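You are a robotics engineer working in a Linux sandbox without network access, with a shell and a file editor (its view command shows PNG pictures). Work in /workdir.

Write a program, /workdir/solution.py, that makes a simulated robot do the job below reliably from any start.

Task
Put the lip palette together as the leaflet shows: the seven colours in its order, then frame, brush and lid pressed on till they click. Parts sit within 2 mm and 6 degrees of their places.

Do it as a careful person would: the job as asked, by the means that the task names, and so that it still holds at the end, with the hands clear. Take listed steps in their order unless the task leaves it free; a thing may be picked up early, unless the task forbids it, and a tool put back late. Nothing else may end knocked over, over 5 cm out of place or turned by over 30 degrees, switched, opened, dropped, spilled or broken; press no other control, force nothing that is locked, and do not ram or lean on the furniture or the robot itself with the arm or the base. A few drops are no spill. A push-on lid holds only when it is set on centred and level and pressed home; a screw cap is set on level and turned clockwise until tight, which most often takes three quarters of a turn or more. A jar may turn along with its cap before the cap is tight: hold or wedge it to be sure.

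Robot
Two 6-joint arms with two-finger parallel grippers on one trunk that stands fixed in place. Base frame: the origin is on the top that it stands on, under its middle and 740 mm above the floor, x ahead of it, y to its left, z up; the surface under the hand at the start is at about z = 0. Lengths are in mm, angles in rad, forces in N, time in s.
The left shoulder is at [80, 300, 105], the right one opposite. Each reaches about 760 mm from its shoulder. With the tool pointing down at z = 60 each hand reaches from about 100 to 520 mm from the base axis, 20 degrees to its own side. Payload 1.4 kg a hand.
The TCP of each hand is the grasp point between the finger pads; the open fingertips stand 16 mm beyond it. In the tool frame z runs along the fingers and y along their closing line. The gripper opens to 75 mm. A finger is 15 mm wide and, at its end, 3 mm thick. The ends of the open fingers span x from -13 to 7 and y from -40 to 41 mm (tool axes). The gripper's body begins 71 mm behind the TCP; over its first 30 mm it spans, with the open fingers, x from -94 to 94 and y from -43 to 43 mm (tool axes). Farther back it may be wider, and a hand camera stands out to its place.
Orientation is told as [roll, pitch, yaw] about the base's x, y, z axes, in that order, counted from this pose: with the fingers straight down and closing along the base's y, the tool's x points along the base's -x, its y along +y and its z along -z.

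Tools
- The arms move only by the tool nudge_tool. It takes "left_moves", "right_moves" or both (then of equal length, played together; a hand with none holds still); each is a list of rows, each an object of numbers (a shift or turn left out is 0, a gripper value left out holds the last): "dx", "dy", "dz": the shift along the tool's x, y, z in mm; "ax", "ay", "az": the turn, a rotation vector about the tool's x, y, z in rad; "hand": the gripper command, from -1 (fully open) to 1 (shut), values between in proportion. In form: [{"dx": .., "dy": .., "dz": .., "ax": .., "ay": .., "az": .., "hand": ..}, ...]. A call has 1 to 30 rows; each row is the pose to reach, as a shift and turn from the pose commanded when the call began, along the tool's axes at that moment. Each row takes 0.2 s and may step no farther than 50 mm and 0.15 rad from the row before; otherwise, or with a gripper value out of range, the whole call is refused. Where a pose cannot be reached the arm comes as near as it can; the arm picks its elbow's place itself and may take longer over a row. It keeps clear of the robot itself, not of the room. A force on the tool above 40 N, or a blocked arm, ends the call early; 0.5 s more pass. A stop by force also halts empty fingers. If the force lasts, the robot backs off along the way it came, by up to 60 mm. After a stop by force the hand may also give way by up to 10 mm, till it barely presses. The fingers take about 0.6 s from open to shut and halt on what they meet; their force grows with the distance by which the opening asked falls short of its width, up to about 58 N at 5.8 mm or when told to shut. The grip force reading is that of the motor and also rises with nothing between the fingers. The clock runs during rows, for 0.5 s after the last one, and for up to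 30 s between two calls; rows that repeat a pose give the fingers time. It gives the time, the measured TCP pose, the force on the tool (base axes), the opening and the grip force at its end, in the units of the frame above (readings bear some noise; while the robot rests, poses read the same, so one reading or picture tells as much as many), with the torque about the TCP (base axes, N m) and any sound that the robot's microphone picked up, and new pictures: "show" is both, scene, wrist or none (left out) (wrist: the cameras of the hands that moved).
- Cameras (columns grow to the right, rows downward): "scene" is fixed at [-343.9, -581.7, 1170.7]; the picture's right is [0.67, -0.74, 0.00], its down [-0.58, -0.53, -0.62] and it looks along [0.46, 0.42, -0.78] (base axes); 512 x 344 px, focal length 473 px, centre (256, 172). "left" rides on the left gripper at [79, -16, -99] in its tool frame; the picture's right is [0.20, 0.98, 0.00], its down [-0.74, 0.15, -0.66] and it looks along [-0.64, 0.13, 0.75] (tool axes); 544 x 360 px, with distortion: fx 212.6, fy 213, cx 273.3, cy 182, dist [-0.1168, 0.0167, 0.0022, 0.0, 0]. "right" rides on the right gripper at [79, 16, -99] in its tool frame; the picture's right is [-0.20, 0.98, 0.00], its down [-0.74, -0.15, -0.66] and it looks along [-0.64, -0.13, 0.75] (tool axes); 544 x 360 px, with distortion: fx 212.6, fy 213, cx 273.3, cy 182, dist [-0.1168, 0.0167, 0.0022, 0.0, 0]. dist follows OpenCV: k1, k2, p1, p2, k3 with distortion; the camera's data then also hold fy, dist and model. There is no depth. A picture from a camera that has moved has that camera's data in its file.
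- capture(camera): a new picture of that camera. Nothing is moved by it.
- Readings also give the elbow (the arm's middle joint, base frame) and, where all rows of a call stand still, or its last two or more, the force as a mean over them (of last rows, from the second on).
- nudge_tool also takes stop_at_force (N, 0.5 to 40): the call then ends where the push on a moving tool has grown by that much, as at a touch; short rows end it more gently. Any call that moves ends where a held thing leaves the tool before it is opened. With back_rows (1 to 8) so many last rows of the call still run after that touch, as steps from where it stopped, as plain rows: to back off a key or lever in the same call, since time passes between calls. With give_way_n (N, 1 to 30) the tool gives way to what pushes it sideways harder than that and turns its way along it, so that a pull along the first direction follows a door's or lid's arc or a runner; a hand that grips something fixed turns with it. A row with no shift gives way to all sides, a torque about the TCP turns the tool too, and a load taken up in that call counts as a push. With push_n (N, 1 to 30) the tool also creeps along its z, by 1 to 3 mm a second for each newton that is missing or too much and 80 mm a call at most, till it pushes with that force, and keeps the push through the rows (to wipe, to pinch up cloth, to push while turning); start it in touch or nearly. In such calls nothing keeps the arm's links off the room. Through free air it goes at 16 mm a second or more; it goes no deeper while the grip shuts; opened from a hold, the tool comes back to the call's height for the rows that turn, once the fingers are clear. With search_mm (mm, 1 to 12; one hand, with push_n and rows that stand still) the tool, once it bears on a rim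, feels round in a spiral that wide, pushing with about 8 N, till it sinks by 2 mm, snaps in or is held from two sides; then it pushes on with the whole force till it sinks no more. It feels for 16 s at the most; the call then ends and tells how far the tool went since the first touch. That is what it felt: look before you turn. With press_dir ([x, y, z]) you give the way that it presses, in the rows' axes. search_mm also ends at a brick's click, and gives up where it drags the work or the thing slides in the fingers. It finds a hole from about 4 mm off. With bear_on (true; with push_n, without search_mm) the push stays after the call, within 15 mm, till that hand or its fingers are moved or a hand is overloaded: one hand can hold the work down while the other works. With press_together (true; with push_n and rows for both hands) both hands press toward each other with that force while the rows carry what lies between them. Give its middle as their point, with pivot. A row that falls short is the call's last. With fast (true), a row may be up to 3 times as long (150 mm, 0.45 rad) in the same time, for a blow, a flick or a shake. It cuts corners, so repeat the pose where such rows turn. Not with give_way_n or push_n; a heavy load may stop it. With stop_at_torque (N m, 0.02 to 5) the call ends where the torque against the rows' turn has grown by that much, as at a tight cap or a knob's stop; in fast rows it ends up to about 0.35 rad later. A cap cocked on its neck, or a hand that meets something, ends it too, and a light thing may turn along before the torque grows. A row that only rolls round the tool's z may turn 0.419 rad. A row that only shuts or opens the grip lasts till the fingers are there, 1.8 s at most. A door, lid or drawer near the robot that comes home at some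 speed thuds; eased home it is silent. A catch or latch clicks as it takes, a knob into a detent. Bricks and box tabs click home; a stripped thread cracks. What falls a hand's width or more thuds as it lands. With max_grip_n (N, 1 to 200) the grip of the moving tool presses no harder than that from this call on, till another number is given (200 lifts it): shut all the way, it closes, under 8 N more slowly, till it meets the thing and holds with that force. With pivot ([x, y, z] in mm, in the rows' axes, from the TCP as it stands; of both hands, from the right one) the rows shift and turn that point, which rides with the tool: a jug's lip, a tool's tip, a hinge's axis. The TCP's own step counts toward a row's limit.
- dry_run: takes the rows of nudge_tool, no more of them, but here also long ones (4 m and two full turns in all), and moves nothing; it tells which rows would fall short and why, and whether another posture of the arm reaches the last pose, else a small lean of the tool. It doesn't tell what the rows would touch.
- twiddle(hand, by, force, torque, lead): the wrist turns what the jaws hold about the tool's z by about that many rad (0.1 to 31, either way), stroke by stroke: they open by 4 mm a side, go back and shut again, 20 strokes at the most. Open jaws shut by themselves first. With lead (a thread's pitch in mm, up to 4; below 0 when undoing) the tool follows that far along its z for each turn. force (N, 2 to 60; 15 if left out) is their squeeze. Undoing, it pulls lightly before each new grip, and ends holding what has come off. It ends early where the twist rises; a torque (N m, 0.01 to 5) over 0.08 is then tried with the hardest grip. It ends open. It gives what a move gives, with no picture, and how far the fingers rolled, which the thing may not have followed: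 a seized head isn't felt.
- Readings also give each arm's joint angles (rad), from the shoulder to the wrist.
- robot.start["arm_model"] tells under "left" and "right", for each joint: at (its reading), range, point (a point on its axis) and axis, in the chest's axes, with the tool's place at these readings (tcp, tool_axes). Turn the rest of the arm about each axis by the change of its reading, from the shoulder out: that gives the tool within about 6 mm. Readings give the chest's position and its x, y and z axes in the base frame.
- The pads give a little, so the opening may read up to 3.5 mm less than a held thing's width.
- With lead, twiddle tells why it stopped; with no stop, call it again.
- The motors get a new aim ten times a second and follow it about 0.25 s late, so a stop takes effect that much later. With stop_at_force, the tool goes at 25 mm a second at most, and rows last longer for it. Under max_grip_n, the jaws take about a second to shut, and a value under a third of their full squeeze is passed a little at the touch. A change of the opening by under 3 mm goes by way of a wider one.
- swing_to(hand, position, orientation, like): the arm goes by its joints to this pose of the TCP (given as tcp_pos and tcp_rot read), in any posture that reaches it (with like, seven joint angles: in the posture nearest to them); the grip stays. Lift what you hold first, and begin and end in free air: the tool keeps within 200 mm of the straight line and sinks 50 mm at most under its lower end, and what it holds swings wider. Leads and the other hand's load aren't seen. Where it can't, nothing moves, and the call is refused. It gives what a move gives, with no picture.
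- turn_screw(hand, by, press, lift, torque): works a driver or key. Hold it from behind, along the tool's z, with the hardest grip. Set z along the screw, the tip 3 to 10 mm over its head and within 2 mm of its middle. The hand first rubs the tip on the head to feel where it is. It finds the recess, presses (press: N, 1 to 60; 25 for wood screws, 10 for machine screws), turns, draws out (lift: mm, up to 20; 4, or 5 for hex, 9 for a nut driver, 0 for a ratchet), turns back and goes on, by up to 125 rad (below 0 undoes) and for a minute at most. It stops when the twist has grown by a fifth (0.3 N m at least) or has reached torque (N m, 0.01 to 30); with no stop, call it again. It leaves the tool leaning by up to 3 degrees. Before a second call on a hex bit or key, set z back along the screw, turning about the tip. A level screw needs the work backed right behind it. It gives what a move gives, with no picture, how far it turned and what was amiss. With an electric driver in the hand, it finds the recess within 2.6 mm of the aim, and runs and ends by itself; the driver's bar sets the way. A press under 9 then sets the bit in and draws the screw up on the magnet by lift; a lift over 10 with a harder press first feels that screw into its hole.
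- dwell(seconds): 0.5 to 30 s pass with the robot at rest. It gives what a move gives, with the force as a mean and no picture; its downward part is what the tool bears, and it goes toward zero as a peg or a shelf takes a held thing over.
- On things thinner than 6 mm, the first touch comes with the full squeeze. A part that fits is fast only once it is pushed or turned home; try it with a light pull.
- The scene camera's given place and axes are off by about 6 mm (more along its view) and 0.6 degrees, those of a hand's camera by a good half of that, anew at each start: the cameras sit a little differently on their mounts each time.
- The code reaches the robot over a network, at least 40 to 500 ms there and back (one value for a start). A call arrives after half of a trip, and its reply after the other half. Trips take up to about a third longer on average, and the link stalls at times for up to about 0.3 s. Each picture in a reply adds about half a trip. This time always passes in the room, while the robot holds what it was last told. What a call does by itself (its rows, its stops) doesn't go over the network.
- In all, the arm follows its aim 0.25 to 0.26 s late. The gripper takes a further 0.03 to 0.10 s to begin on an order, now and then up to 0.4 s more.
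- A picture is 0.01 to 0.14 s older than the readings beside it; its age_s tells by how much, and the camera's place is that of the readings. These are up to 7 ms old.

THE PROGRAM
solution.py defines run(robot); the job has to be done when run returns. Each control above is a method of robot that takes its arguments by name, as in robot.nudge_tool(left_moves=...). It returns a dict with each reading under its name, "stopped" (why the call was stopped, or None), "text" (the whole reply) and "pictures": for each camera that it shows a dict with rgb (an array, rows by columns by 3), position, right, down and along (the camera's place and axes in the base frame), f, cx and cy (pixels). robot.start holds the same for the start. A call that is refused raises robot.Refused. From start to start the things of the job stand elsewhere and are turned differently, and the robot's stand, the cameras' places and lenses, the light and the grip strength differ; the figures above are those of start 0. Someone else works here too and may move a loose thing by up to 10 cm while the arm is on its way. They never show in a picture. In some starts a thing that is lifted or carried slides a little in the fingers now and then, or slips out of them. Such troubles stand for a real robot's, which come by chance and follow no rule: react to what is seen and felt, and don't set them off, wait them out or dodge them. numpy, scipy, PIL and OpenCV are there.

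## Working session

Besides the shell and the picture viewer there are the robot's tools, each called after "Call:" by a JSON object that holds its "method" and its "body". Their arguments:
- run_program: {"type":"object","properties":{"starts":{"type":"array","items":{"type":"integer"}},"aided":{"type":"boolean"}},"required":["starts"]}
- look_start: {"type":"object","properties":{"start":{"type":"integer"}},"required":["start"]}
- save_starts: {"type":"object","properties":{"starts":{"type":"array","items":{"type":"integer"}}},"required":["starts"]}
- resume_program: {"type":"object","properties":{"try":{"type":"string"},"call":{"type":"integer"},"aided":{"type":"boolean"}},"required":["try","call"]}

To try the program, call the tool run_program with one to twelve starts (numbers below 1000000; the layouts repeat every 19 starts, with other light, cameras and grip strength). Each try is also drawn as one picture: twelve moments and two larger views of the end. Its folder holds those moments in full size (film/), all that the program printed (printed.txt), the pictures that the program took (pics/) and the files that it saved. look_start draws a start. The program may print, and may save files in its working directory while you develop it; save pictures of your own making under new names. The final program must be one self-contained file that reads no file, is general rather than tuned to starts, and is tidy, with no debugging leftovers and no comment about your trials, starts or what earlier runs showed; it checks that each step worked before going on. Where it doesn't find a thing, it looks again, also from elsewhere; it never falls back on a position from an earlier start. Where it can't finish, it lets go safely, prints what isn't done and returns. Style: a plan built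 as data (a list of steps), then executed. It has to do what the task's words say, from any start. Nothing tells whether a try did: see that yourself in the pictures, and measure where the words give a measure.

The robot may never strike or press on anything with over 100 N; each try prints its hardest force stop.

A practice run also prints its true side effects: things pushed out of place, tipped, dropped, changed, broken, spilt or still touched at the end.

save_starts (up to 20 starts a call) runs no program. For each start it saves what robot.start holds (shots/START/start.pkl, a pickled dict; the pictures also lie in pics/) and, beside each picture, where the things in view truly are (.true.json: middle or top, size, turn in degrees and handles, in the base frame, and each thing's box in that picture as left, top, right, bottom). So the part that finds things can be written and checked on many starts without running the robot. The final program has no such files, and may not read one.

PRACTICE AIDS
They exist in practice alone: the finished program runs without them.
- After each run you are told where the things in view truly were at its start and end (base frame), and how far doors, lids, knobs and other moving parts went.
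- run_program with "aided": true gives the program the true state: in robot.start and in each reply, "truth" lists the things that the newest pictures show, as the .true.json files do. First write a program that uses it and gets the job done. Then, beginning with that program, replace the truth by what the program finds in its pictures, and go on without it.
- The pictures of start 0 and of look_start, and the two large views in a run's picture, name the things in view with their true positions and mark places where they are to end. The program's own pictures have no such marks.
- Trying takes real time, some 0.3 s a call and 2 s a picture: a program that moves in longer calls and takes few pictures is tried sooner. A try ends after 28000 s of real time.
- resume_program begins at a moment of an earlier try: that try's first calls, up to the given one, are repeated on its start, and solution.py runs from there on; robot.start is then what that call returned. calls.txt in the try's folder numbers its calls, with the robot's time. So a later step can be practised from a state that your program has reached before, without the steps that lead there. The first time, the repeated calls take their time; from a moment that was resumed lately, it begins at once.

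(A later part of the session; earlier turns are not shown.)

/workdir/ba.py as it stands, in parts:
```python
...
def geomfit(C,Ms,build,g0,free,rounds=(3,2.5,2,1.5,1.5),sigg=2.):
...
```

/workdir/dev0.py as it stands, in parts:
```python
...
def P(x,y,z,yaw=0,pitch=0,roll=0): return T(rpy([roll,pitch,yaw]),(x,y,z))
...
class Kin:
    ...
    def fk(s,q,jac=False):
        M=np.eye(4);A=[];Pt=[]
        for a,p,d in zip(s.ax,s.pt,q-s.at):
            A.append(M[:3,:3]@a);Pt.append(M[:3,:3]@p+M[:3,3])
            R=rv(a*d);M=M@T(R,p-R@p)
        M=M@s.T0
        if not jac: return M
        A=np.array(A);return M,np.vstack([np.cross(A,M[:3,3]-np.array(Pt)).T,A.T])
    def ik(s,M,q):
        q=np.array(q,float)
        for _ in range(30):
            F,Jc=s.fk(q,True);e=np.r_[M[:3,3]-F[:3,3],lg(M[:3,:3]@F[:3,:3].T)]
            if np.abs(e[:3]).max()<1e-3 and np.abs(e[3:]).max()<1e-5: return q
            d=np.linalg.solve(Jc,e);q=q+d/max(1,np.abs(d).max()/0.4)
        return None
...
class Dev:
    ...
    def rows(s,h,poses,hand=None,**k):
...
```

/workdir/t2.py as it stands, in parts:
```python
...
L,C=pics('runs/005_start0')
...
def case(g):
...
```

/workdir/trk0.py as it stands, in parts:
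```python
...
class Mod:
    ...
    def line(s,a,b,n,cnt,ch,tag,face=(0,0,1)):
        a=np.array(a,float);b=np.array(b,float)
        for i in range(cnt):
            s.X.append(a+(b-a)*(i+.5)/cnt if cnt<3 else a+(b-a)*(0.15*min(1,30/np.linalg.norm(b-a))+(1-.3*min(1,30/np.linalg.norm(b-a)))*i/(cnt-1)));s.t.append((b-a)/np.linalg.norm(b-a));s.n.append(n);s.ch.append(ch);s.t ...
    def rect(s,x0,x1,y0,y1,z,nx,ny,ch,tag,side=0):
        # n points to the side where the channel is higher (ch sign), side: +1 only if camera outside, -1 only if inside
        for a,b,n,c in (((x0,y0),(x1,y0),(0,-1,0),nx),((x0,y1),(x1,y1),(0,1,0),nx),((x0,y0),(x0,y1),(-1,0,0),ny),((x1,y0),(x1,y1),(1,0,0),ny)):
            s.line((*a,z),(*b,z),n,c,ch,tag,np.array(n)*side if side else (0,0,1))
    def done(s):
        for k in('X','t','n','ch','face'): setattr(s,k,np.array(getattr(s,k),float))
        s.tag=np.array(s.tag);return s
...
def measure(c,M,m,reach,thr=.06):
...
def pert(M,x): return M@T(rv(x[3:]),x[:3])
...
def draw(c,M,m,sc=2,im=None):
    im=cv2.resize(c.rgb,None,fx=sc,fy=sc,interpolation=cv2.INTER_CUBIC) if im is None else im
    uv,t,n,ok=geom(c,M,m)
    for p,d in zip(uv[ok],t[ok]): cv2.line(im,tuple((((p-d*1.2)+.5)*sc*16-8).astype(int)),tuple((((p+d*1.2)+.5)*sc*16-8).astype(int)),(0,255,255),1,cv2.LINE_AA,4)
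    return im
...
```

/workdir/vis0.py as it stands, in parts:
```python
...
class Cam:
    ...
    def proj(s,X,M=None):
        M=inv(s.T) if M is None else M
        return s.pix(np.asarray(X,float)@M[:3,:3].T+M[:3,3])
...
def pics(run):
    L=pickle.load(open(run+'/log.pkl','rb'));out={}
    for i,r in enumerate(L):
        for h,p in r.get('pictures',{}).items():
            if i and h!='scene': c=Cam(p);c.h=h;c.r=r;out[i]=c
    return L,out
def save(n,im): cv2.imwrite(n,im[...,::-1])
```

```bash
cd /workdir
cat > t5.py <<'E'
from t2 import *
from ba import *
g,Ms=pickle.load(open('tmp/Ms2.pkl','rb'))
def calib(h,O0=None):
    K=Kin(L[0],h);ids=[i for i in Ms if C[i].h==h and i!=10];al=[i for i in C if C[i].h==h]
    Tr={i:T(rpy(C[i].r[h+'_tcp_rot']),C[i].r[h+'_tcp_pos']) for i in al}
    q={i:K.ik(Tr[i],np.array(C[i].r[h+'_joint angles'])[J]) for i in al};Mt=inv(Tr[ids[0]])@C[ids[0]].T
    def res(x):
        O=obj(209+x[0],-54+x[1],2+x[2],-76+x[3]);out=[]
        for i in ids:
            Tp=K.fk(q[i]+x[4:10]);Tt=O@inv(Ms[i])@inv(pert(Mt,x[10:16]))
            out+=list(Tt[:3,3]-Tp[:3,3])+list(lg(Tt[:3,:3]@Tp[:3,:3].T)*200)
        return np.r_[out,x/np.r_[.1,.1,.3,.1,[.05]*6,2,2,4,.005,.005,.005]]
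    x=least_squares(res,np.zeros(16),x_scale='jac').x;print(h,x[:4],np.degrees(x[4:10]),x[10:13])
    for i in al: C[i].W=K.fk(q[i]+x[4:10])@pert(Mt,x[10:16])
calib('right');calib('left')
if __name__=='__main__':
    ims=[]
    for i,O,z in((27,obj(275,-318,5,-96),13),(30,obj(275,-318,5,-96),13),(36,obj(364,-327,5,-96),17),(34,obj(364,-327,5,-96),17),(40,obj(438,-334,19,-96),0),(38,obj(438,-334,19,-96),0)):
        im=C[i].rect(inv(C[i].W)@O,(-120,120),(-40,40),z,4).copy()
        for x in range(-120,120,10): cv2.line(im,((x+120)*4,0),((x+120)*4,14 if x%50==0 else 6),(255,255,0))
        for y in range(-40,40,10): cv2.line(im,(0,(y+40)*4),(14 if y==0 else 6,(y+40)*4),(255,255,0))
        ims.append(im)
    save('tmp/a.png',np.hstack([np.vstack(ims[::2]),np.vstack(ims[1::2])]))
E
python3 t5.py
```

```text
right [-0.061 -0.031  0.095 -0.178] [-1.655  1.31  -0.68   1.817  0.795 -4.406] [ 1.237 -0.016 -5.398]
left [-0.004  0.002 -0.002  0.016] [-0.044  0.996 -0.209  0.486  2.322 -0.78 ] [-1.273  1.124  2.716]
```

View /workdir/tmp/a.png

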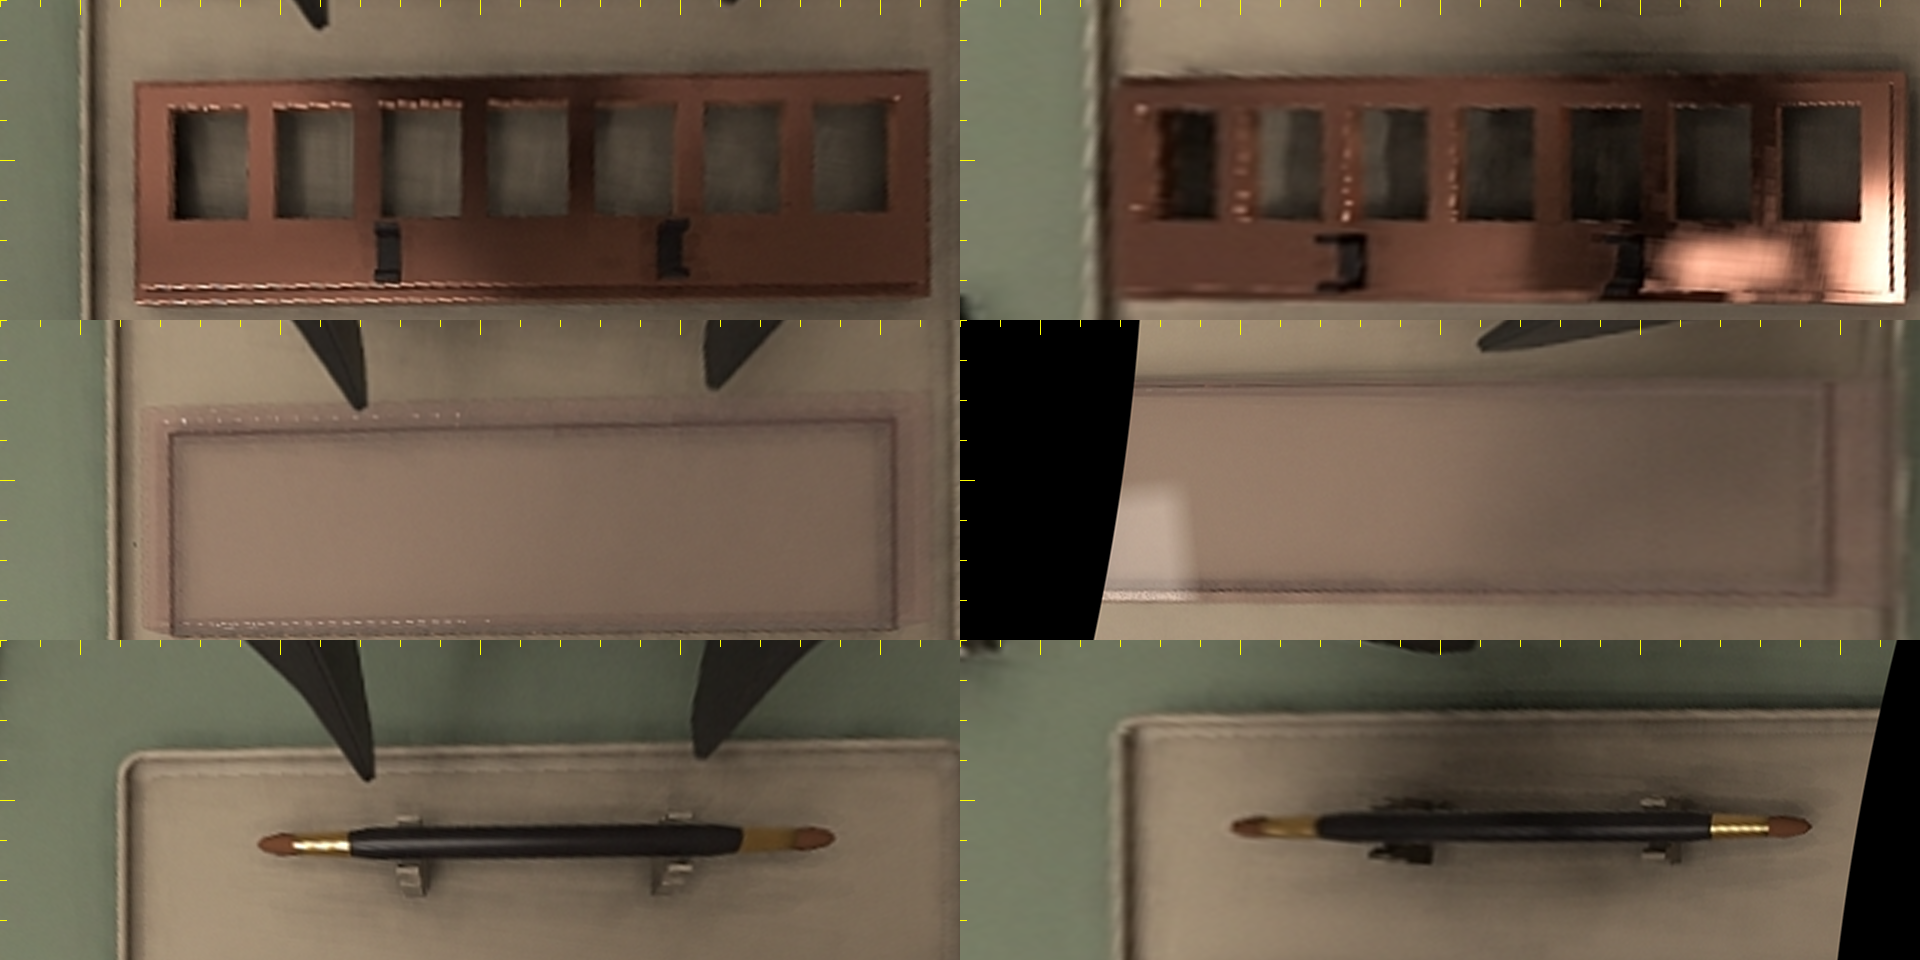

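```bash
cd /workdir; cat > t6.py <<'E'
from t5 import *
f0=dict(hs=8,hd=13,Ld=99,Wd=26,wx=10.3,y0=-8.5,y1=20.3,zb=10,fx=10.3,f0=-8.5,f1=20.3,pitch=27)
def frame(g):
    m=Mod();Z=(0,0)
    m.rect(-102,102,-29,29,0,20,6,Z,'foot',1)
    m.rect(-102,102,-29,29,g['hs'],20,6,Z,'skirt')
    m.rect(-g['Ld'],g['Ld'],-g['Wd'],g['Wd'],g['hd'],20,6,Z,'deck')
    for i in range(7):
        x=(i-3)*g['pitch']
        m.rect(x-g['wx'],x+g['wx'],g['y0'],g['y1'],g['hd'],3,4,Z,'winnear',1)
        m.rect(x-g['fx'],x+g['fx'],g['f0'],g['f1'],g['zb'],3,4,Z,'winfar',-1)
    m.boxes=[((-g['Ld']+.1,-g['Wd']+.1,0),(g['Ld']-.1,g['Wd']-.1,g['zb']-.5))]
    return m.done()
if __name__=='__main__':
    m=frame(f0);rng=np.random.default_rng(0);Fs={}
    for i in list(range(27,39))+[21]:
        c=C[i];best=None
        for k in range(16):
            d=obj(275,-318,5,-96)@obj(12,-5,-4,1)@obj(*(rng.normal(size=4)*[3,2,2,.5]*(k>0)))
            M,qu,n=fit(c,inv(c.W)@d,m,(6,4,3,2),(8,8,8,.02,.02,.02))
            if best is None or qu>best[1]: best=M,qu,n
        print(i,round(best[1],2),best[2],end='; ')
        if best[2]>60 and best[1]>.4: Fs[i]=best[0]
    gf,Fs=geomfit(C,Fs,frame,f0,list(f0),rounds=(3,3,2.5,2,2,1.5,1.5))
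    pickle.dump((gf,Fs),open('tmp/Fs.pkl','wb'))
    m=frame(gf);O=obj(275,-318,5,-96)
    for i in Fs:
        c=C[i];h=c.h;Tr=T(rpy(c.r[h+'_tcp_rot']),c.r[h+'_tcp_pos']);Tt=O@inv(Fs[i])@inv(c.T)@Tr
        print(i,np.round(Tr[:3,3]),np.round(Tt[:3,3]-Tr[:3,3],1),np.round(np.degrees(lg(Tt[:3,:3]@Tr[:3,:3].T)),2),np.round(np.array(c.r[h+'_joint angles'])[J],2))
    save('tmp/a.png',np.hstack([draw(C[33],Fs[33],m,3)[0:500,0:1600][::-1,::-1]]))
E
python3 t6.py
```

```text
right [-0.061 -0.031  0.095 -0.178] [-1.655  1.31  -0.68   1.817  0.795 -4.406] [ 1.237 -0.016 -5.398]
left [-0.004  0.002 -0.002  0.016] [-0.044  0.996 -0.209  0.486  2.322 -0.78 ] [-1.273  1.124  2.716]
27 0.81 222; 28 0.74 200; 29 0.77 156; 30 0.71 203; 31 0.72 192; 32 0.75 156; 33 0.68 206; 34 0.72 138; 35 0.7 160; 36 0.88 57; 37 0.66 124; 38 0.66 162; 21 0.5 109; {'hs': 9.27, 'hd': 13.21, 'Ld': 98.7, 'Wd': 26.52, 'wx': 10.26, 'y0': -8.8, 'y1': 20.94, 'zb': 9.23, 'fx': 10.41, 'f0': -8.0, 'f1': 21.56, 'pitch': 27.04}
   deck 452 med -0.0 mad 0.42
   foot 123 med -0.03 mad 0.48
   skirt 444 med 0.01 mad 0.39
   winfar 526 med 0.0 mad 0.44
   winnear 429 med -0.01 mad 0.26
27 [ 302. -317.   71.] [-4.6 -0.1  4.6] [0.61 0.61 2.77] [-0.07  0.07  1.97  1.09  1.57  0.03]
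28 [ 275. -300.   56.] [-0.7 -2.9  3.4] [-0.03  1.64  2.42] [ 0.11 -0.03  2.14  1.04  1.57 -0.58]
29 [ 276. -291.   55.] [ 0.9 -2.7  2.1] [-0.31  0.12  2.7 ] [ 0.24 -0.13  2.23  1.04  1.57 -1.23]
30 [ 275. -357.   55.] [3.1 1.9 2.7] [0.12 2.9  2.92] [-0.06 -0.16  2.25  1.05  1.58 -1.52]
31 [ 275. -330.   55.] [-3.9  4.4  3.7] [1.32 0.99 3.22] [-0.24 -0.02  2.13  1.04  1.57  0.55]
32 [ 276. -350.   55.] [-0.2  9.3  2.8] [2.29 4.52 2.83] [-0.41 -0.12  2.22  1.04  1.57  1.25]
33 [ 311. -330.   50.] [-6.  -0.  -2.7] [-0.93  0.58  2.25] [-0.12 -0.33  2.43  0.54  1.56 -0.01]
34 [ 363. -326.   59.] [-9.7  5.7 13.3] [ 0.81 -6.41  2.51] [-0.23  0.16  1.91  1.06  1.57  1.43]
35 [ 364. -328.   56.] [-2.7  2.3  5.4] [1.77 2.87 2.56] [-0.18  0.28  1.78  1.07  1.57  0.63]
37 [ 364. -300.   54.] [ 3.4 -2.5  0.6] [0.56 3.48 2.69] [ 0.14  0.19  1.9   1.05  1.57 -1.32]
38 [ 436. -333.   56.] [-8.7 -8.  12.4] [ 0.7  -2.83  2.21] [ 0.03  0.44  1.56  1.13  1.57 -1.44]
21 [240. -80.  69.] [ 13.3 -13.7  -1.2] [-3.53  3.29  2.41] [ 0.9  -0.02  2.05  0.87  1.74  0.63]
```

View /workdir/tmp/a.png

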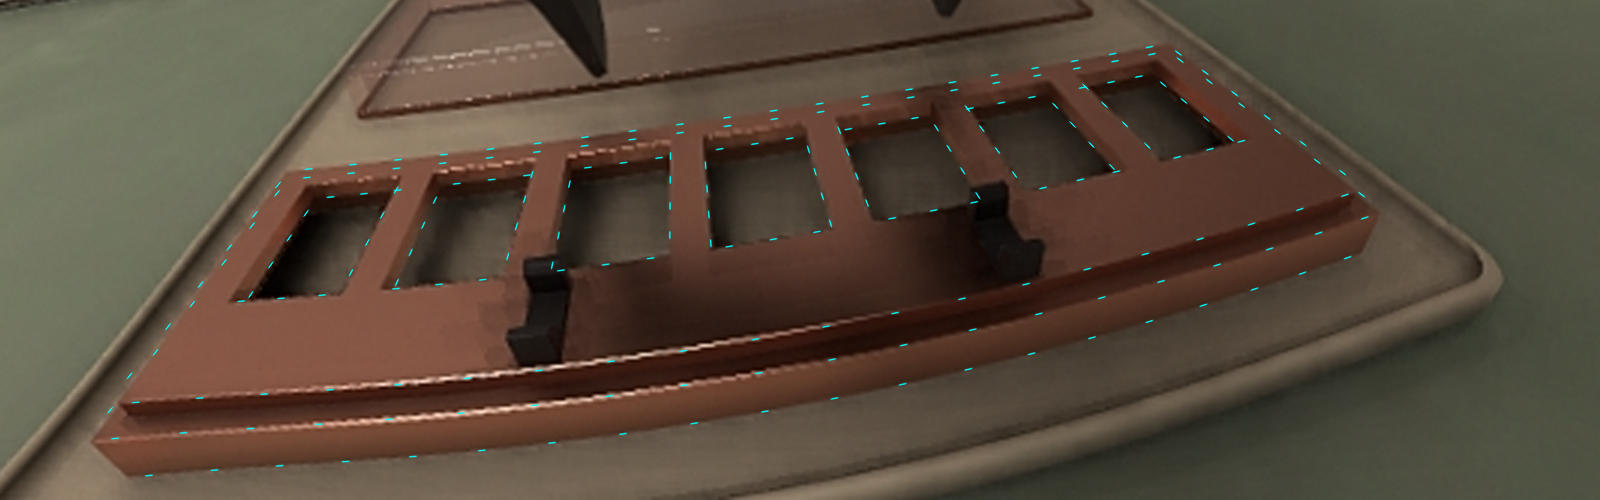

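```bash
cd /workdir
cat > t7.py <<'E'
from t6 import *
gf,Fs=pickle.load(open('tmp/Fs.pkl','rb'))
h='right';K=Kin(L[0],h)
obs=[]
for S,m,k in((Ms,case(g),0),(Fs,frame(gf),1)):
    for i,M in S.items():
        c=C[i]
        if c.h!=h or (i,k) in((10,0),(21,1)): continue
        ok,n,qq,off=measure(c,M,m,1.5);f=lambda x:((c.proj(m.X[ok],pert(M,x))-qq[ok])*n[ok]).sum(1)
        Jm=np.array([(f(np.eye(6)[a]*1e-4)-f(np.zeros(6)))/1e-4 for a in range(6)]).T
        cov=np.linalg.inv(Jm.T@Jm/(1.0 if k==0 else 2.)**2)+np.diag([.5**2]*3+[.003**2]*3)
        Tr=T(rpy(c.r[h+'_tcp_rot']),c.r[h+'_tcp_pos'])
        obs.append((i,k,M,np.linalg.cholesky(np.linalg.inv(cov)).T,K.ik(Tr,np.array(c.r[h+'_joint angles'])[J]),inv(Tr)@c.T))
Mt=obs[0][5]
def fk2(q,E):
    M=np.eye(4)
    for a,p,d,e in zip(K.ax,K.pt,q-K.at,E):
        R=rv(e[3:]);M=M@T(R,p-R@p+e[:3]);R=rv(a*d);M=M@T(R,p-R@p)
    return M@K.T0
def run(use):
    sg=np.r_[[.3,.3,1,.3]*2,[.05]*6,2,2,4,.005,.005,.005,[.03 if 'lin' in use else 1e-7]*6,([5]*3 if 'bpos' in use else [1e-5]*3),([.03]*3 if 'btilt' in use else [1e-7]*3),
      np.tile(np.r_[[2 if 'lpos' in use else 1e-5]*3,[.03 if 'ltilt' in use else 1e-7]*3],5),[.03 if 'grip' in use else 1e-7]*3,[.02 if 'harm' in use else 1e-7]*12]
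    def res(z,pr=True):
        x=z*sg;Os=[obj(209+x[0],-54+x[1],2+x[2],-76+x[3]),obj(275+x[4],-318+x[5],5+x[6],-96+x[7])];out=[]
        for i,k,M,Wt,q,_ in obs:
            qq=q+x[8:14]+x[20:26]*(q-K.at)+x[65:71]*np.sin(2*q)+x[71:77]*np.cos(2*q)
            D=inv(M)@inv(fk2(qq,x[26:62].reshape(6,6))@T(rv(x[62:65]))@pert(Mt,x[14:20]))@Os[k]
            out+=list(Wt@np.r_[D[:3,3],lg(D[:3,:3])])
        return np.r_[out,z] if pr else np.array(out)
    act=sg>1e-4
    def full(y): z=np.zeros(len(sg));z[act]=y;return z
    s=least_squares(lambda y:res(full(y)),np.zeros(act.sum()),max_nfev=6);x=full(s.x)*sg
    print(use,'chi2',round((res(full(s.x),False)**2).sum()),'prior',round((s.x**2).sum()),'n',len(obs)*6,'dq',np.degrees(x[8:14]).round(1),'mount',x[14:17].round(1),'extra',x[20:][act[20:]][:12])
for u in ([],['lin'],['bpos'],['btilt'],['bpos','btilt'],['harm'],['ltilt'],['bpos','btilt','lin'],['bpos','btilt','grip'],['bpos','btilt','ltilt','lpos','grip']): run(u)
E
time python3 t7.py
```

```text
right [-0.061 -0.031  0.095 -0.178] [-1.655  1.31  -0.68   1.817  0.795 -4.406] [ 1.237 -0.016 -5.398]
left [-0.004  0.002 -0.002  0.016] [-0.044  0.996 -0.209  0.486  2.322 -0.78 ] [-1.273  1.124  2.716]
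[] chi2 1109 prior 744 n 210 dq [-1.2  1.6 -1.2  2.2 -0.  -3.6] mount [ 0.6  1.2 -6.3] extra []
['lin'] chi2 731 prior 198 n 210 dq [ 0.4  1.2  0.4  0.9  0.1 -3.7] mount [ 1.   5.7 -8.1] extra [-0.044 -0.042 -0.016 -0.002  0.011  0.008]
['bpos'] chi2 701 prior 45 n 210 dq [-0.1 -0.3  1.3  1.7  0.  -3.6] mount [ 0.9  3.4 -6.8] extra [13.379  1.314 -3.052]
['btilt'] chi2 906 prior 512 n 210 dq [-1.1  2.4 -0.4  1.3 -0.9 -4. ] mount [ 0.1  0.2 -5.1] extra [-0.003 -0.042 -0.007]
['bpos', 'btilt'] chi2 497 prior 32 n 210 dq [-0.3  0.1  1.2  1.7 -0.6 -4. ] mount [ 0.5  2.9 -6.5] extra [12.089  1.159 -6.051 -0.005 -0.029 -0.002]
['harm'] chi2 754 prior 185 n 210 dq [-0.5  1.8 -0.6  0.5  0.7 -3.9] mount [ 1.   4.7 -8.9] extra [-0.021 -0.019  0.005  0.009 -0.006  0.004  0.021  0.013 -0.007 -0.006  0.01   0.002]
['ltilt'] chi2 1009 prior 539 n 210 dq [ 0.6  0.5 -0.1 -1.3 -1.3 -2.3] mount [-0.6 -1.  -4.2] extra [-0.017  0.003 -0.019  0.008 -0.    -0.037  0.009 -0.008 -0.013  0.008  0.068  0.031]
['bpos', 'btilt', 'lin'] chi2 449 prior 35 n 210 dq [-0.1 -0.   0.4  2.4 -0.7 -3.9] mount [ 0.5  2.3 -4.9] extra [-0.014 -0.004 -0.007 -0.016 -0.007  0.003  9.774  0.151 -8.69  -0.006 -0.028 -0.   ]
['bpos', 'btilt', 'grip'] chi2 497 prior 31 n 210 dq [-0.3  0.   1.2  1.7 -0.7 -3.1] mount [-0.3  2.6 -6.4] extra [12.094  1.154 -6.073 -0.005 -0.029 -0.002  0.002  0.004 -0.015]
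['bpos', 'btilt', 'ltilt', 'lpos', 'grip'] chi2 443 prior 29 n 210 dq [-0.2  0.2  0.1  1.2 -0.  -2. ] mount [-0.1  1.5 -4.6] extra [12.82   1.587 -8.453 -0.008 -0.026 -0.001 -1.352  0.444 -1.404  0.004  0.002 -0.003]
real	0m37.332s
user	0m37.414s
sys	0m0.576s
```

```bash
cd /workdir
cat > solution.py <<'E'
exec(open('/workdir/dev0.py').read())
import io,contextlib
def run(robot):
  with contextlib.redirect_stdout(io.StringIO()) as f:
    d=Dev(robot)
    def jgo(h,M,**kw):
        k=d.kin[h];qa=k.ik(d.cmd[h],d.q(h));s=1 if h=='left' else -1
        W=M@[-44,0,-166,1];th=np.arctan2(W[1]-300*s,W[0]-60);yaw=np.arctan2(-M[1,0],-M[0,0])
        qb=k.ik(M,[-s*th,.3,1.5,1.3,1.57,s*(yaw-th)])
        n=int(np.ceil(np.abs(qb-qa).max()/0.07));ps=[k.fk(qa+(qb-qa)*(i+1)/n) for i in range(n)]
        while len(ps)>30: d.rows(h,ps[:30]);ps=ps[30:]
        d.rows(h,ps,**kw)
    for h,s in(('right',-1),('left',1)):
        for x,y,z,yaw,pitch in((330,280,140,0,0),(330,90,130,-.2,-.25),(260,-10,130,-1.4,0),(260,150,140,-1.57,0),(260,330,140,-1.4,0),(260,470,140,1.4,0),(210,600,140,1.57,0)):
            jgo(h,P(x,y*s,z,yaw*s,pitch),show='wrist')
    d.log.append(dict(robot.capture(camera='scene'),call=('capture',{})))
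    d.save()
  open('out.txt','w').write(f.getvalue())
E
```

```text
(no output)
```

Call:
{"method": "run_program", "body": {"starts": [4,9], "aided": true}}

```text
start 4: the program ran to its end; ended at 43 s after 15 calls; force stops 0; side effects: none; picture: runs/006_start4/film.png
truly, at the start (base frame, mm): palette case middle [315.0, 270.0, 5.0], turned -90.0 degrees; beige colour pan middle [395.0, 492.0, 12.0], turned 169.0 degrees; gold colour pan middle [159.0, 465.0, 7.0], turned 146.0 degrees; orange colour pan middle [189.0, 391.0, 7.0], turned 144.0 degrees; pink colour pan middle [392.0, 304.0, 7.0], turned 167.0 degrees; red colour pan middle [377.0, 377.0, 7.0], turned -22.0 degrees; purple colour pan middle [213.0, 679.0, 7.0], turned -54.0 degrees; brown colour pan middle [168.0, 334.0, 7.0], turned 172.0 degrees; palette frame middle [169.0, 152.0, 10.0], turned 41.0 degrees; lip brush middle [386.0, 13.0, 19.0], turned -76.0 degrees; clear palette lid middle [314.0, -4.0, 13.0], turned -76.0 degrees; refill tray middle [345.0, 535.0, 5.0], turned -90.0 degrees; cover tray middle [300.0, -7.0, 10.0], turned -76.0 degrees
truly, at the end (base frame, mm): palette case middle [315.0, 270.0, 5.0], turned -90.0 degrees; beige colour pan middle [395.0, 492.0, 12.0], turned 169.0 degrees; gold colour pan middle [159.0, 465.0, 7.0], turned 146.0 degrees; orange colour pan middle [189.0, 391.0, 7.0], turned 144.0 degrees; pink colour pan middle [392.0, 304.0, 7.0], turned 167.0 degrees; red colour pan middle [377.0, 377.0, 7.0], turned -22.0 degrees; purple colour pan middle [213.0, 679.0, 7.0], turned -54.0 degrees; brown colour pan middle [168.0, 334.0, 7.0], turned 172.0 degrees; palette frame middle [169.0, 152.0, 10.0], turned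 41.0 degrees; lip brush middle [386.0, 13.0, 19.0], turned -76.0 degrees; clear palette lid middle [314.0, -4.0, 13.0], turned -76.0 degrees; refill tray middle [345.0, 535.0, 5.0], turned -90.0 degrees

start 9: the program ran to its end; ended at 42 s after 15 calls; force stops 0; side effects: none; picture: runs/006_start9/film.png
truly, at the start (base frame, mm): palette case middle [177.0, 8.0, 5.0], turned -20.0 degrees; beige colour pan middle [150.0, 195.0, 7.0], turned 159.0 degrees; gold colour pan middle [273.0, 274.0, 12.0], turned -54.0 degrees; orange colour pan middle [385.0, 188.0, 12.0], turned -63.0 degrees; pink colour pan middle [372.0, 272.0, 12.0], turned -95.0 degrees; red colour pan middle [201.0, 361.0, 12.0], turned -136.0 degrees; purple colour pan middle [135.0, 460.0, 7.0], turned -76.0 degrees; brown colour pan middle [237.0, 129.0, 7.0], turned 147.0 degrees; palette frame middle [228.0, -218.0, 15.0], turned -96.0 degrees; lip brush middle [391.0, -234.0, 19.0], turned -96.0 degrees; clear palette lid middle [318.0, -227.0, 13.0], turned -96.0 degrees; refill tray middle [295.0, 285.0, 5.0], turned -90.0 degrees; cover tray middle [304.0, -225.0, 10.0], turned -96.0 degrees; palette leaflet middle [560.0, -27.0, 133.0], turned -93.0 degrees
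truly, at the end (base frame, mm): palette case middle [177.0, 8.0, 5.0], turned -20.0 degrees; beige colour pan middle [150.0, 195.0, 7.0], turned 159.0 degrees; gold colour pan middle [273.0, 274.0, 12.0], turned -54.0 degrees; orange colour pan middle [385.0, 188.0, 12.0], turned -63.0 degrees; pink colour pan middle [372.0, 272.0, 12.0], turned -95.0 degrees; red colour pan middle [201.0, 361.0, 12.0], turned -136.0 degrees; purple colour pan middle [135.0, 460.0, 7.0], turned -76.0 degrees; brown colour pan middle [237.0, 129.0, 7.0], turned 147.0 degrees; palette frame middle [228.0, -218.0, 15.0], turned -96.0 degrees; lip brush middle [391.0, -234.0, 19.0], turned -96.0 degrees; clear palette lid middle [318.0, -227.0, 13.0], turned -96.0 degrees; refill tray middle [295.0, 285.0, 5.0], turned -90.0 degrees; cover tray middle [304.0, -225.0, 10.0], turned -96.0 degrees
```

```bash
cd /workdir; grep -h "reach\|short" runs/006_start*/out.txt | cut -c1-300; python3 -c "
from vis0 import *
L,C=pics('runs/006_start9');ims=[cv2.resize(c.rgb[::-1,::-1],(408,270),interpolation=cv2.INTER_AREA) for c in C.values()]
ims+=[cv2.resize(L[-1]['pictures']['scene']['rgb'],(408,270)),ims[0]*0]
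save('tmp/a.png',np.vstack([np.hstack(ims[i:i+4]) for i in range(0,16,4)]))"
```

```text
(no output)
```

View /workdir/tmp/a.png

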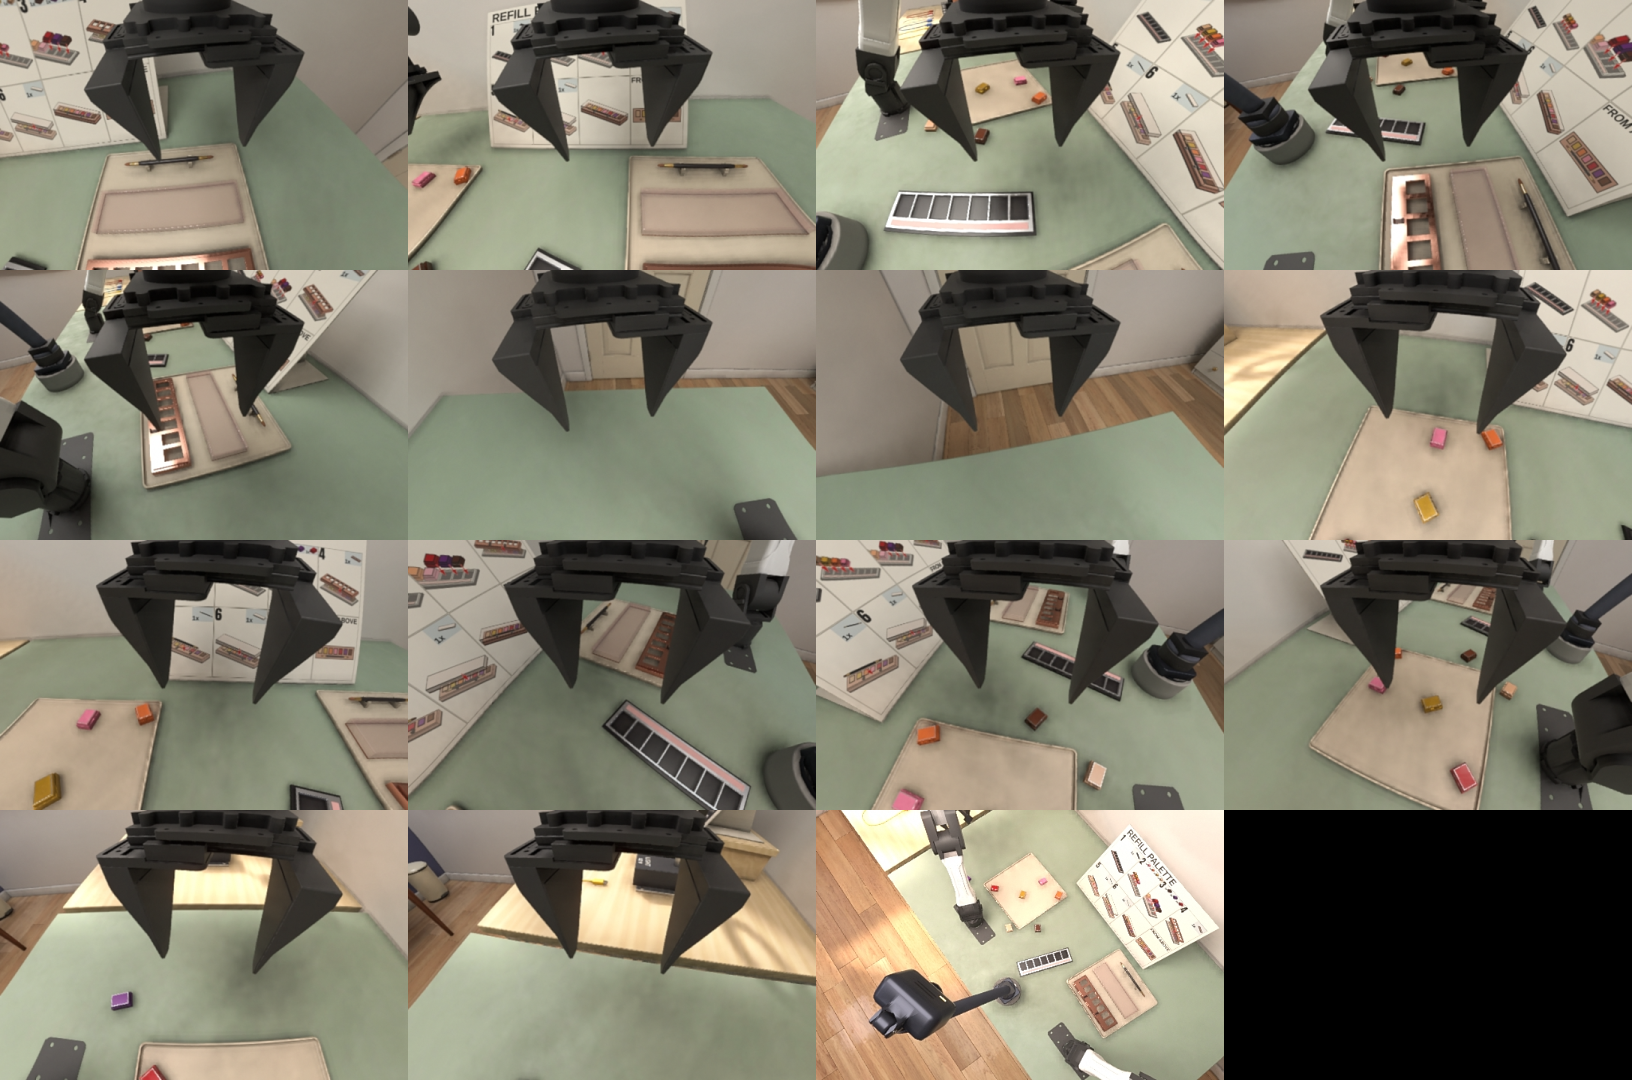

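```bash
cd /workdir; python3 - <<'E'
s=open('solution.py').read()
s=s.replace("            jgo(h,P(x,y*s,z,yaw*s,pitch),show='wrist')\n","""            jgo(h,P(x,y*s,z,yaw*s,pitch),show='wrist')
        if abs(robot.start['pictures']['scene']['position'][0]+343.9)<1:
            for hand in (-.6,-.2,.2,.8,1): d.rows(h,[d.cmd[h]]*5,hand=hand,show='wrist')
""")
open('solution.py','w').write(s)
E
cp solution.py survey_prog.py
```

```text
(no output)
```

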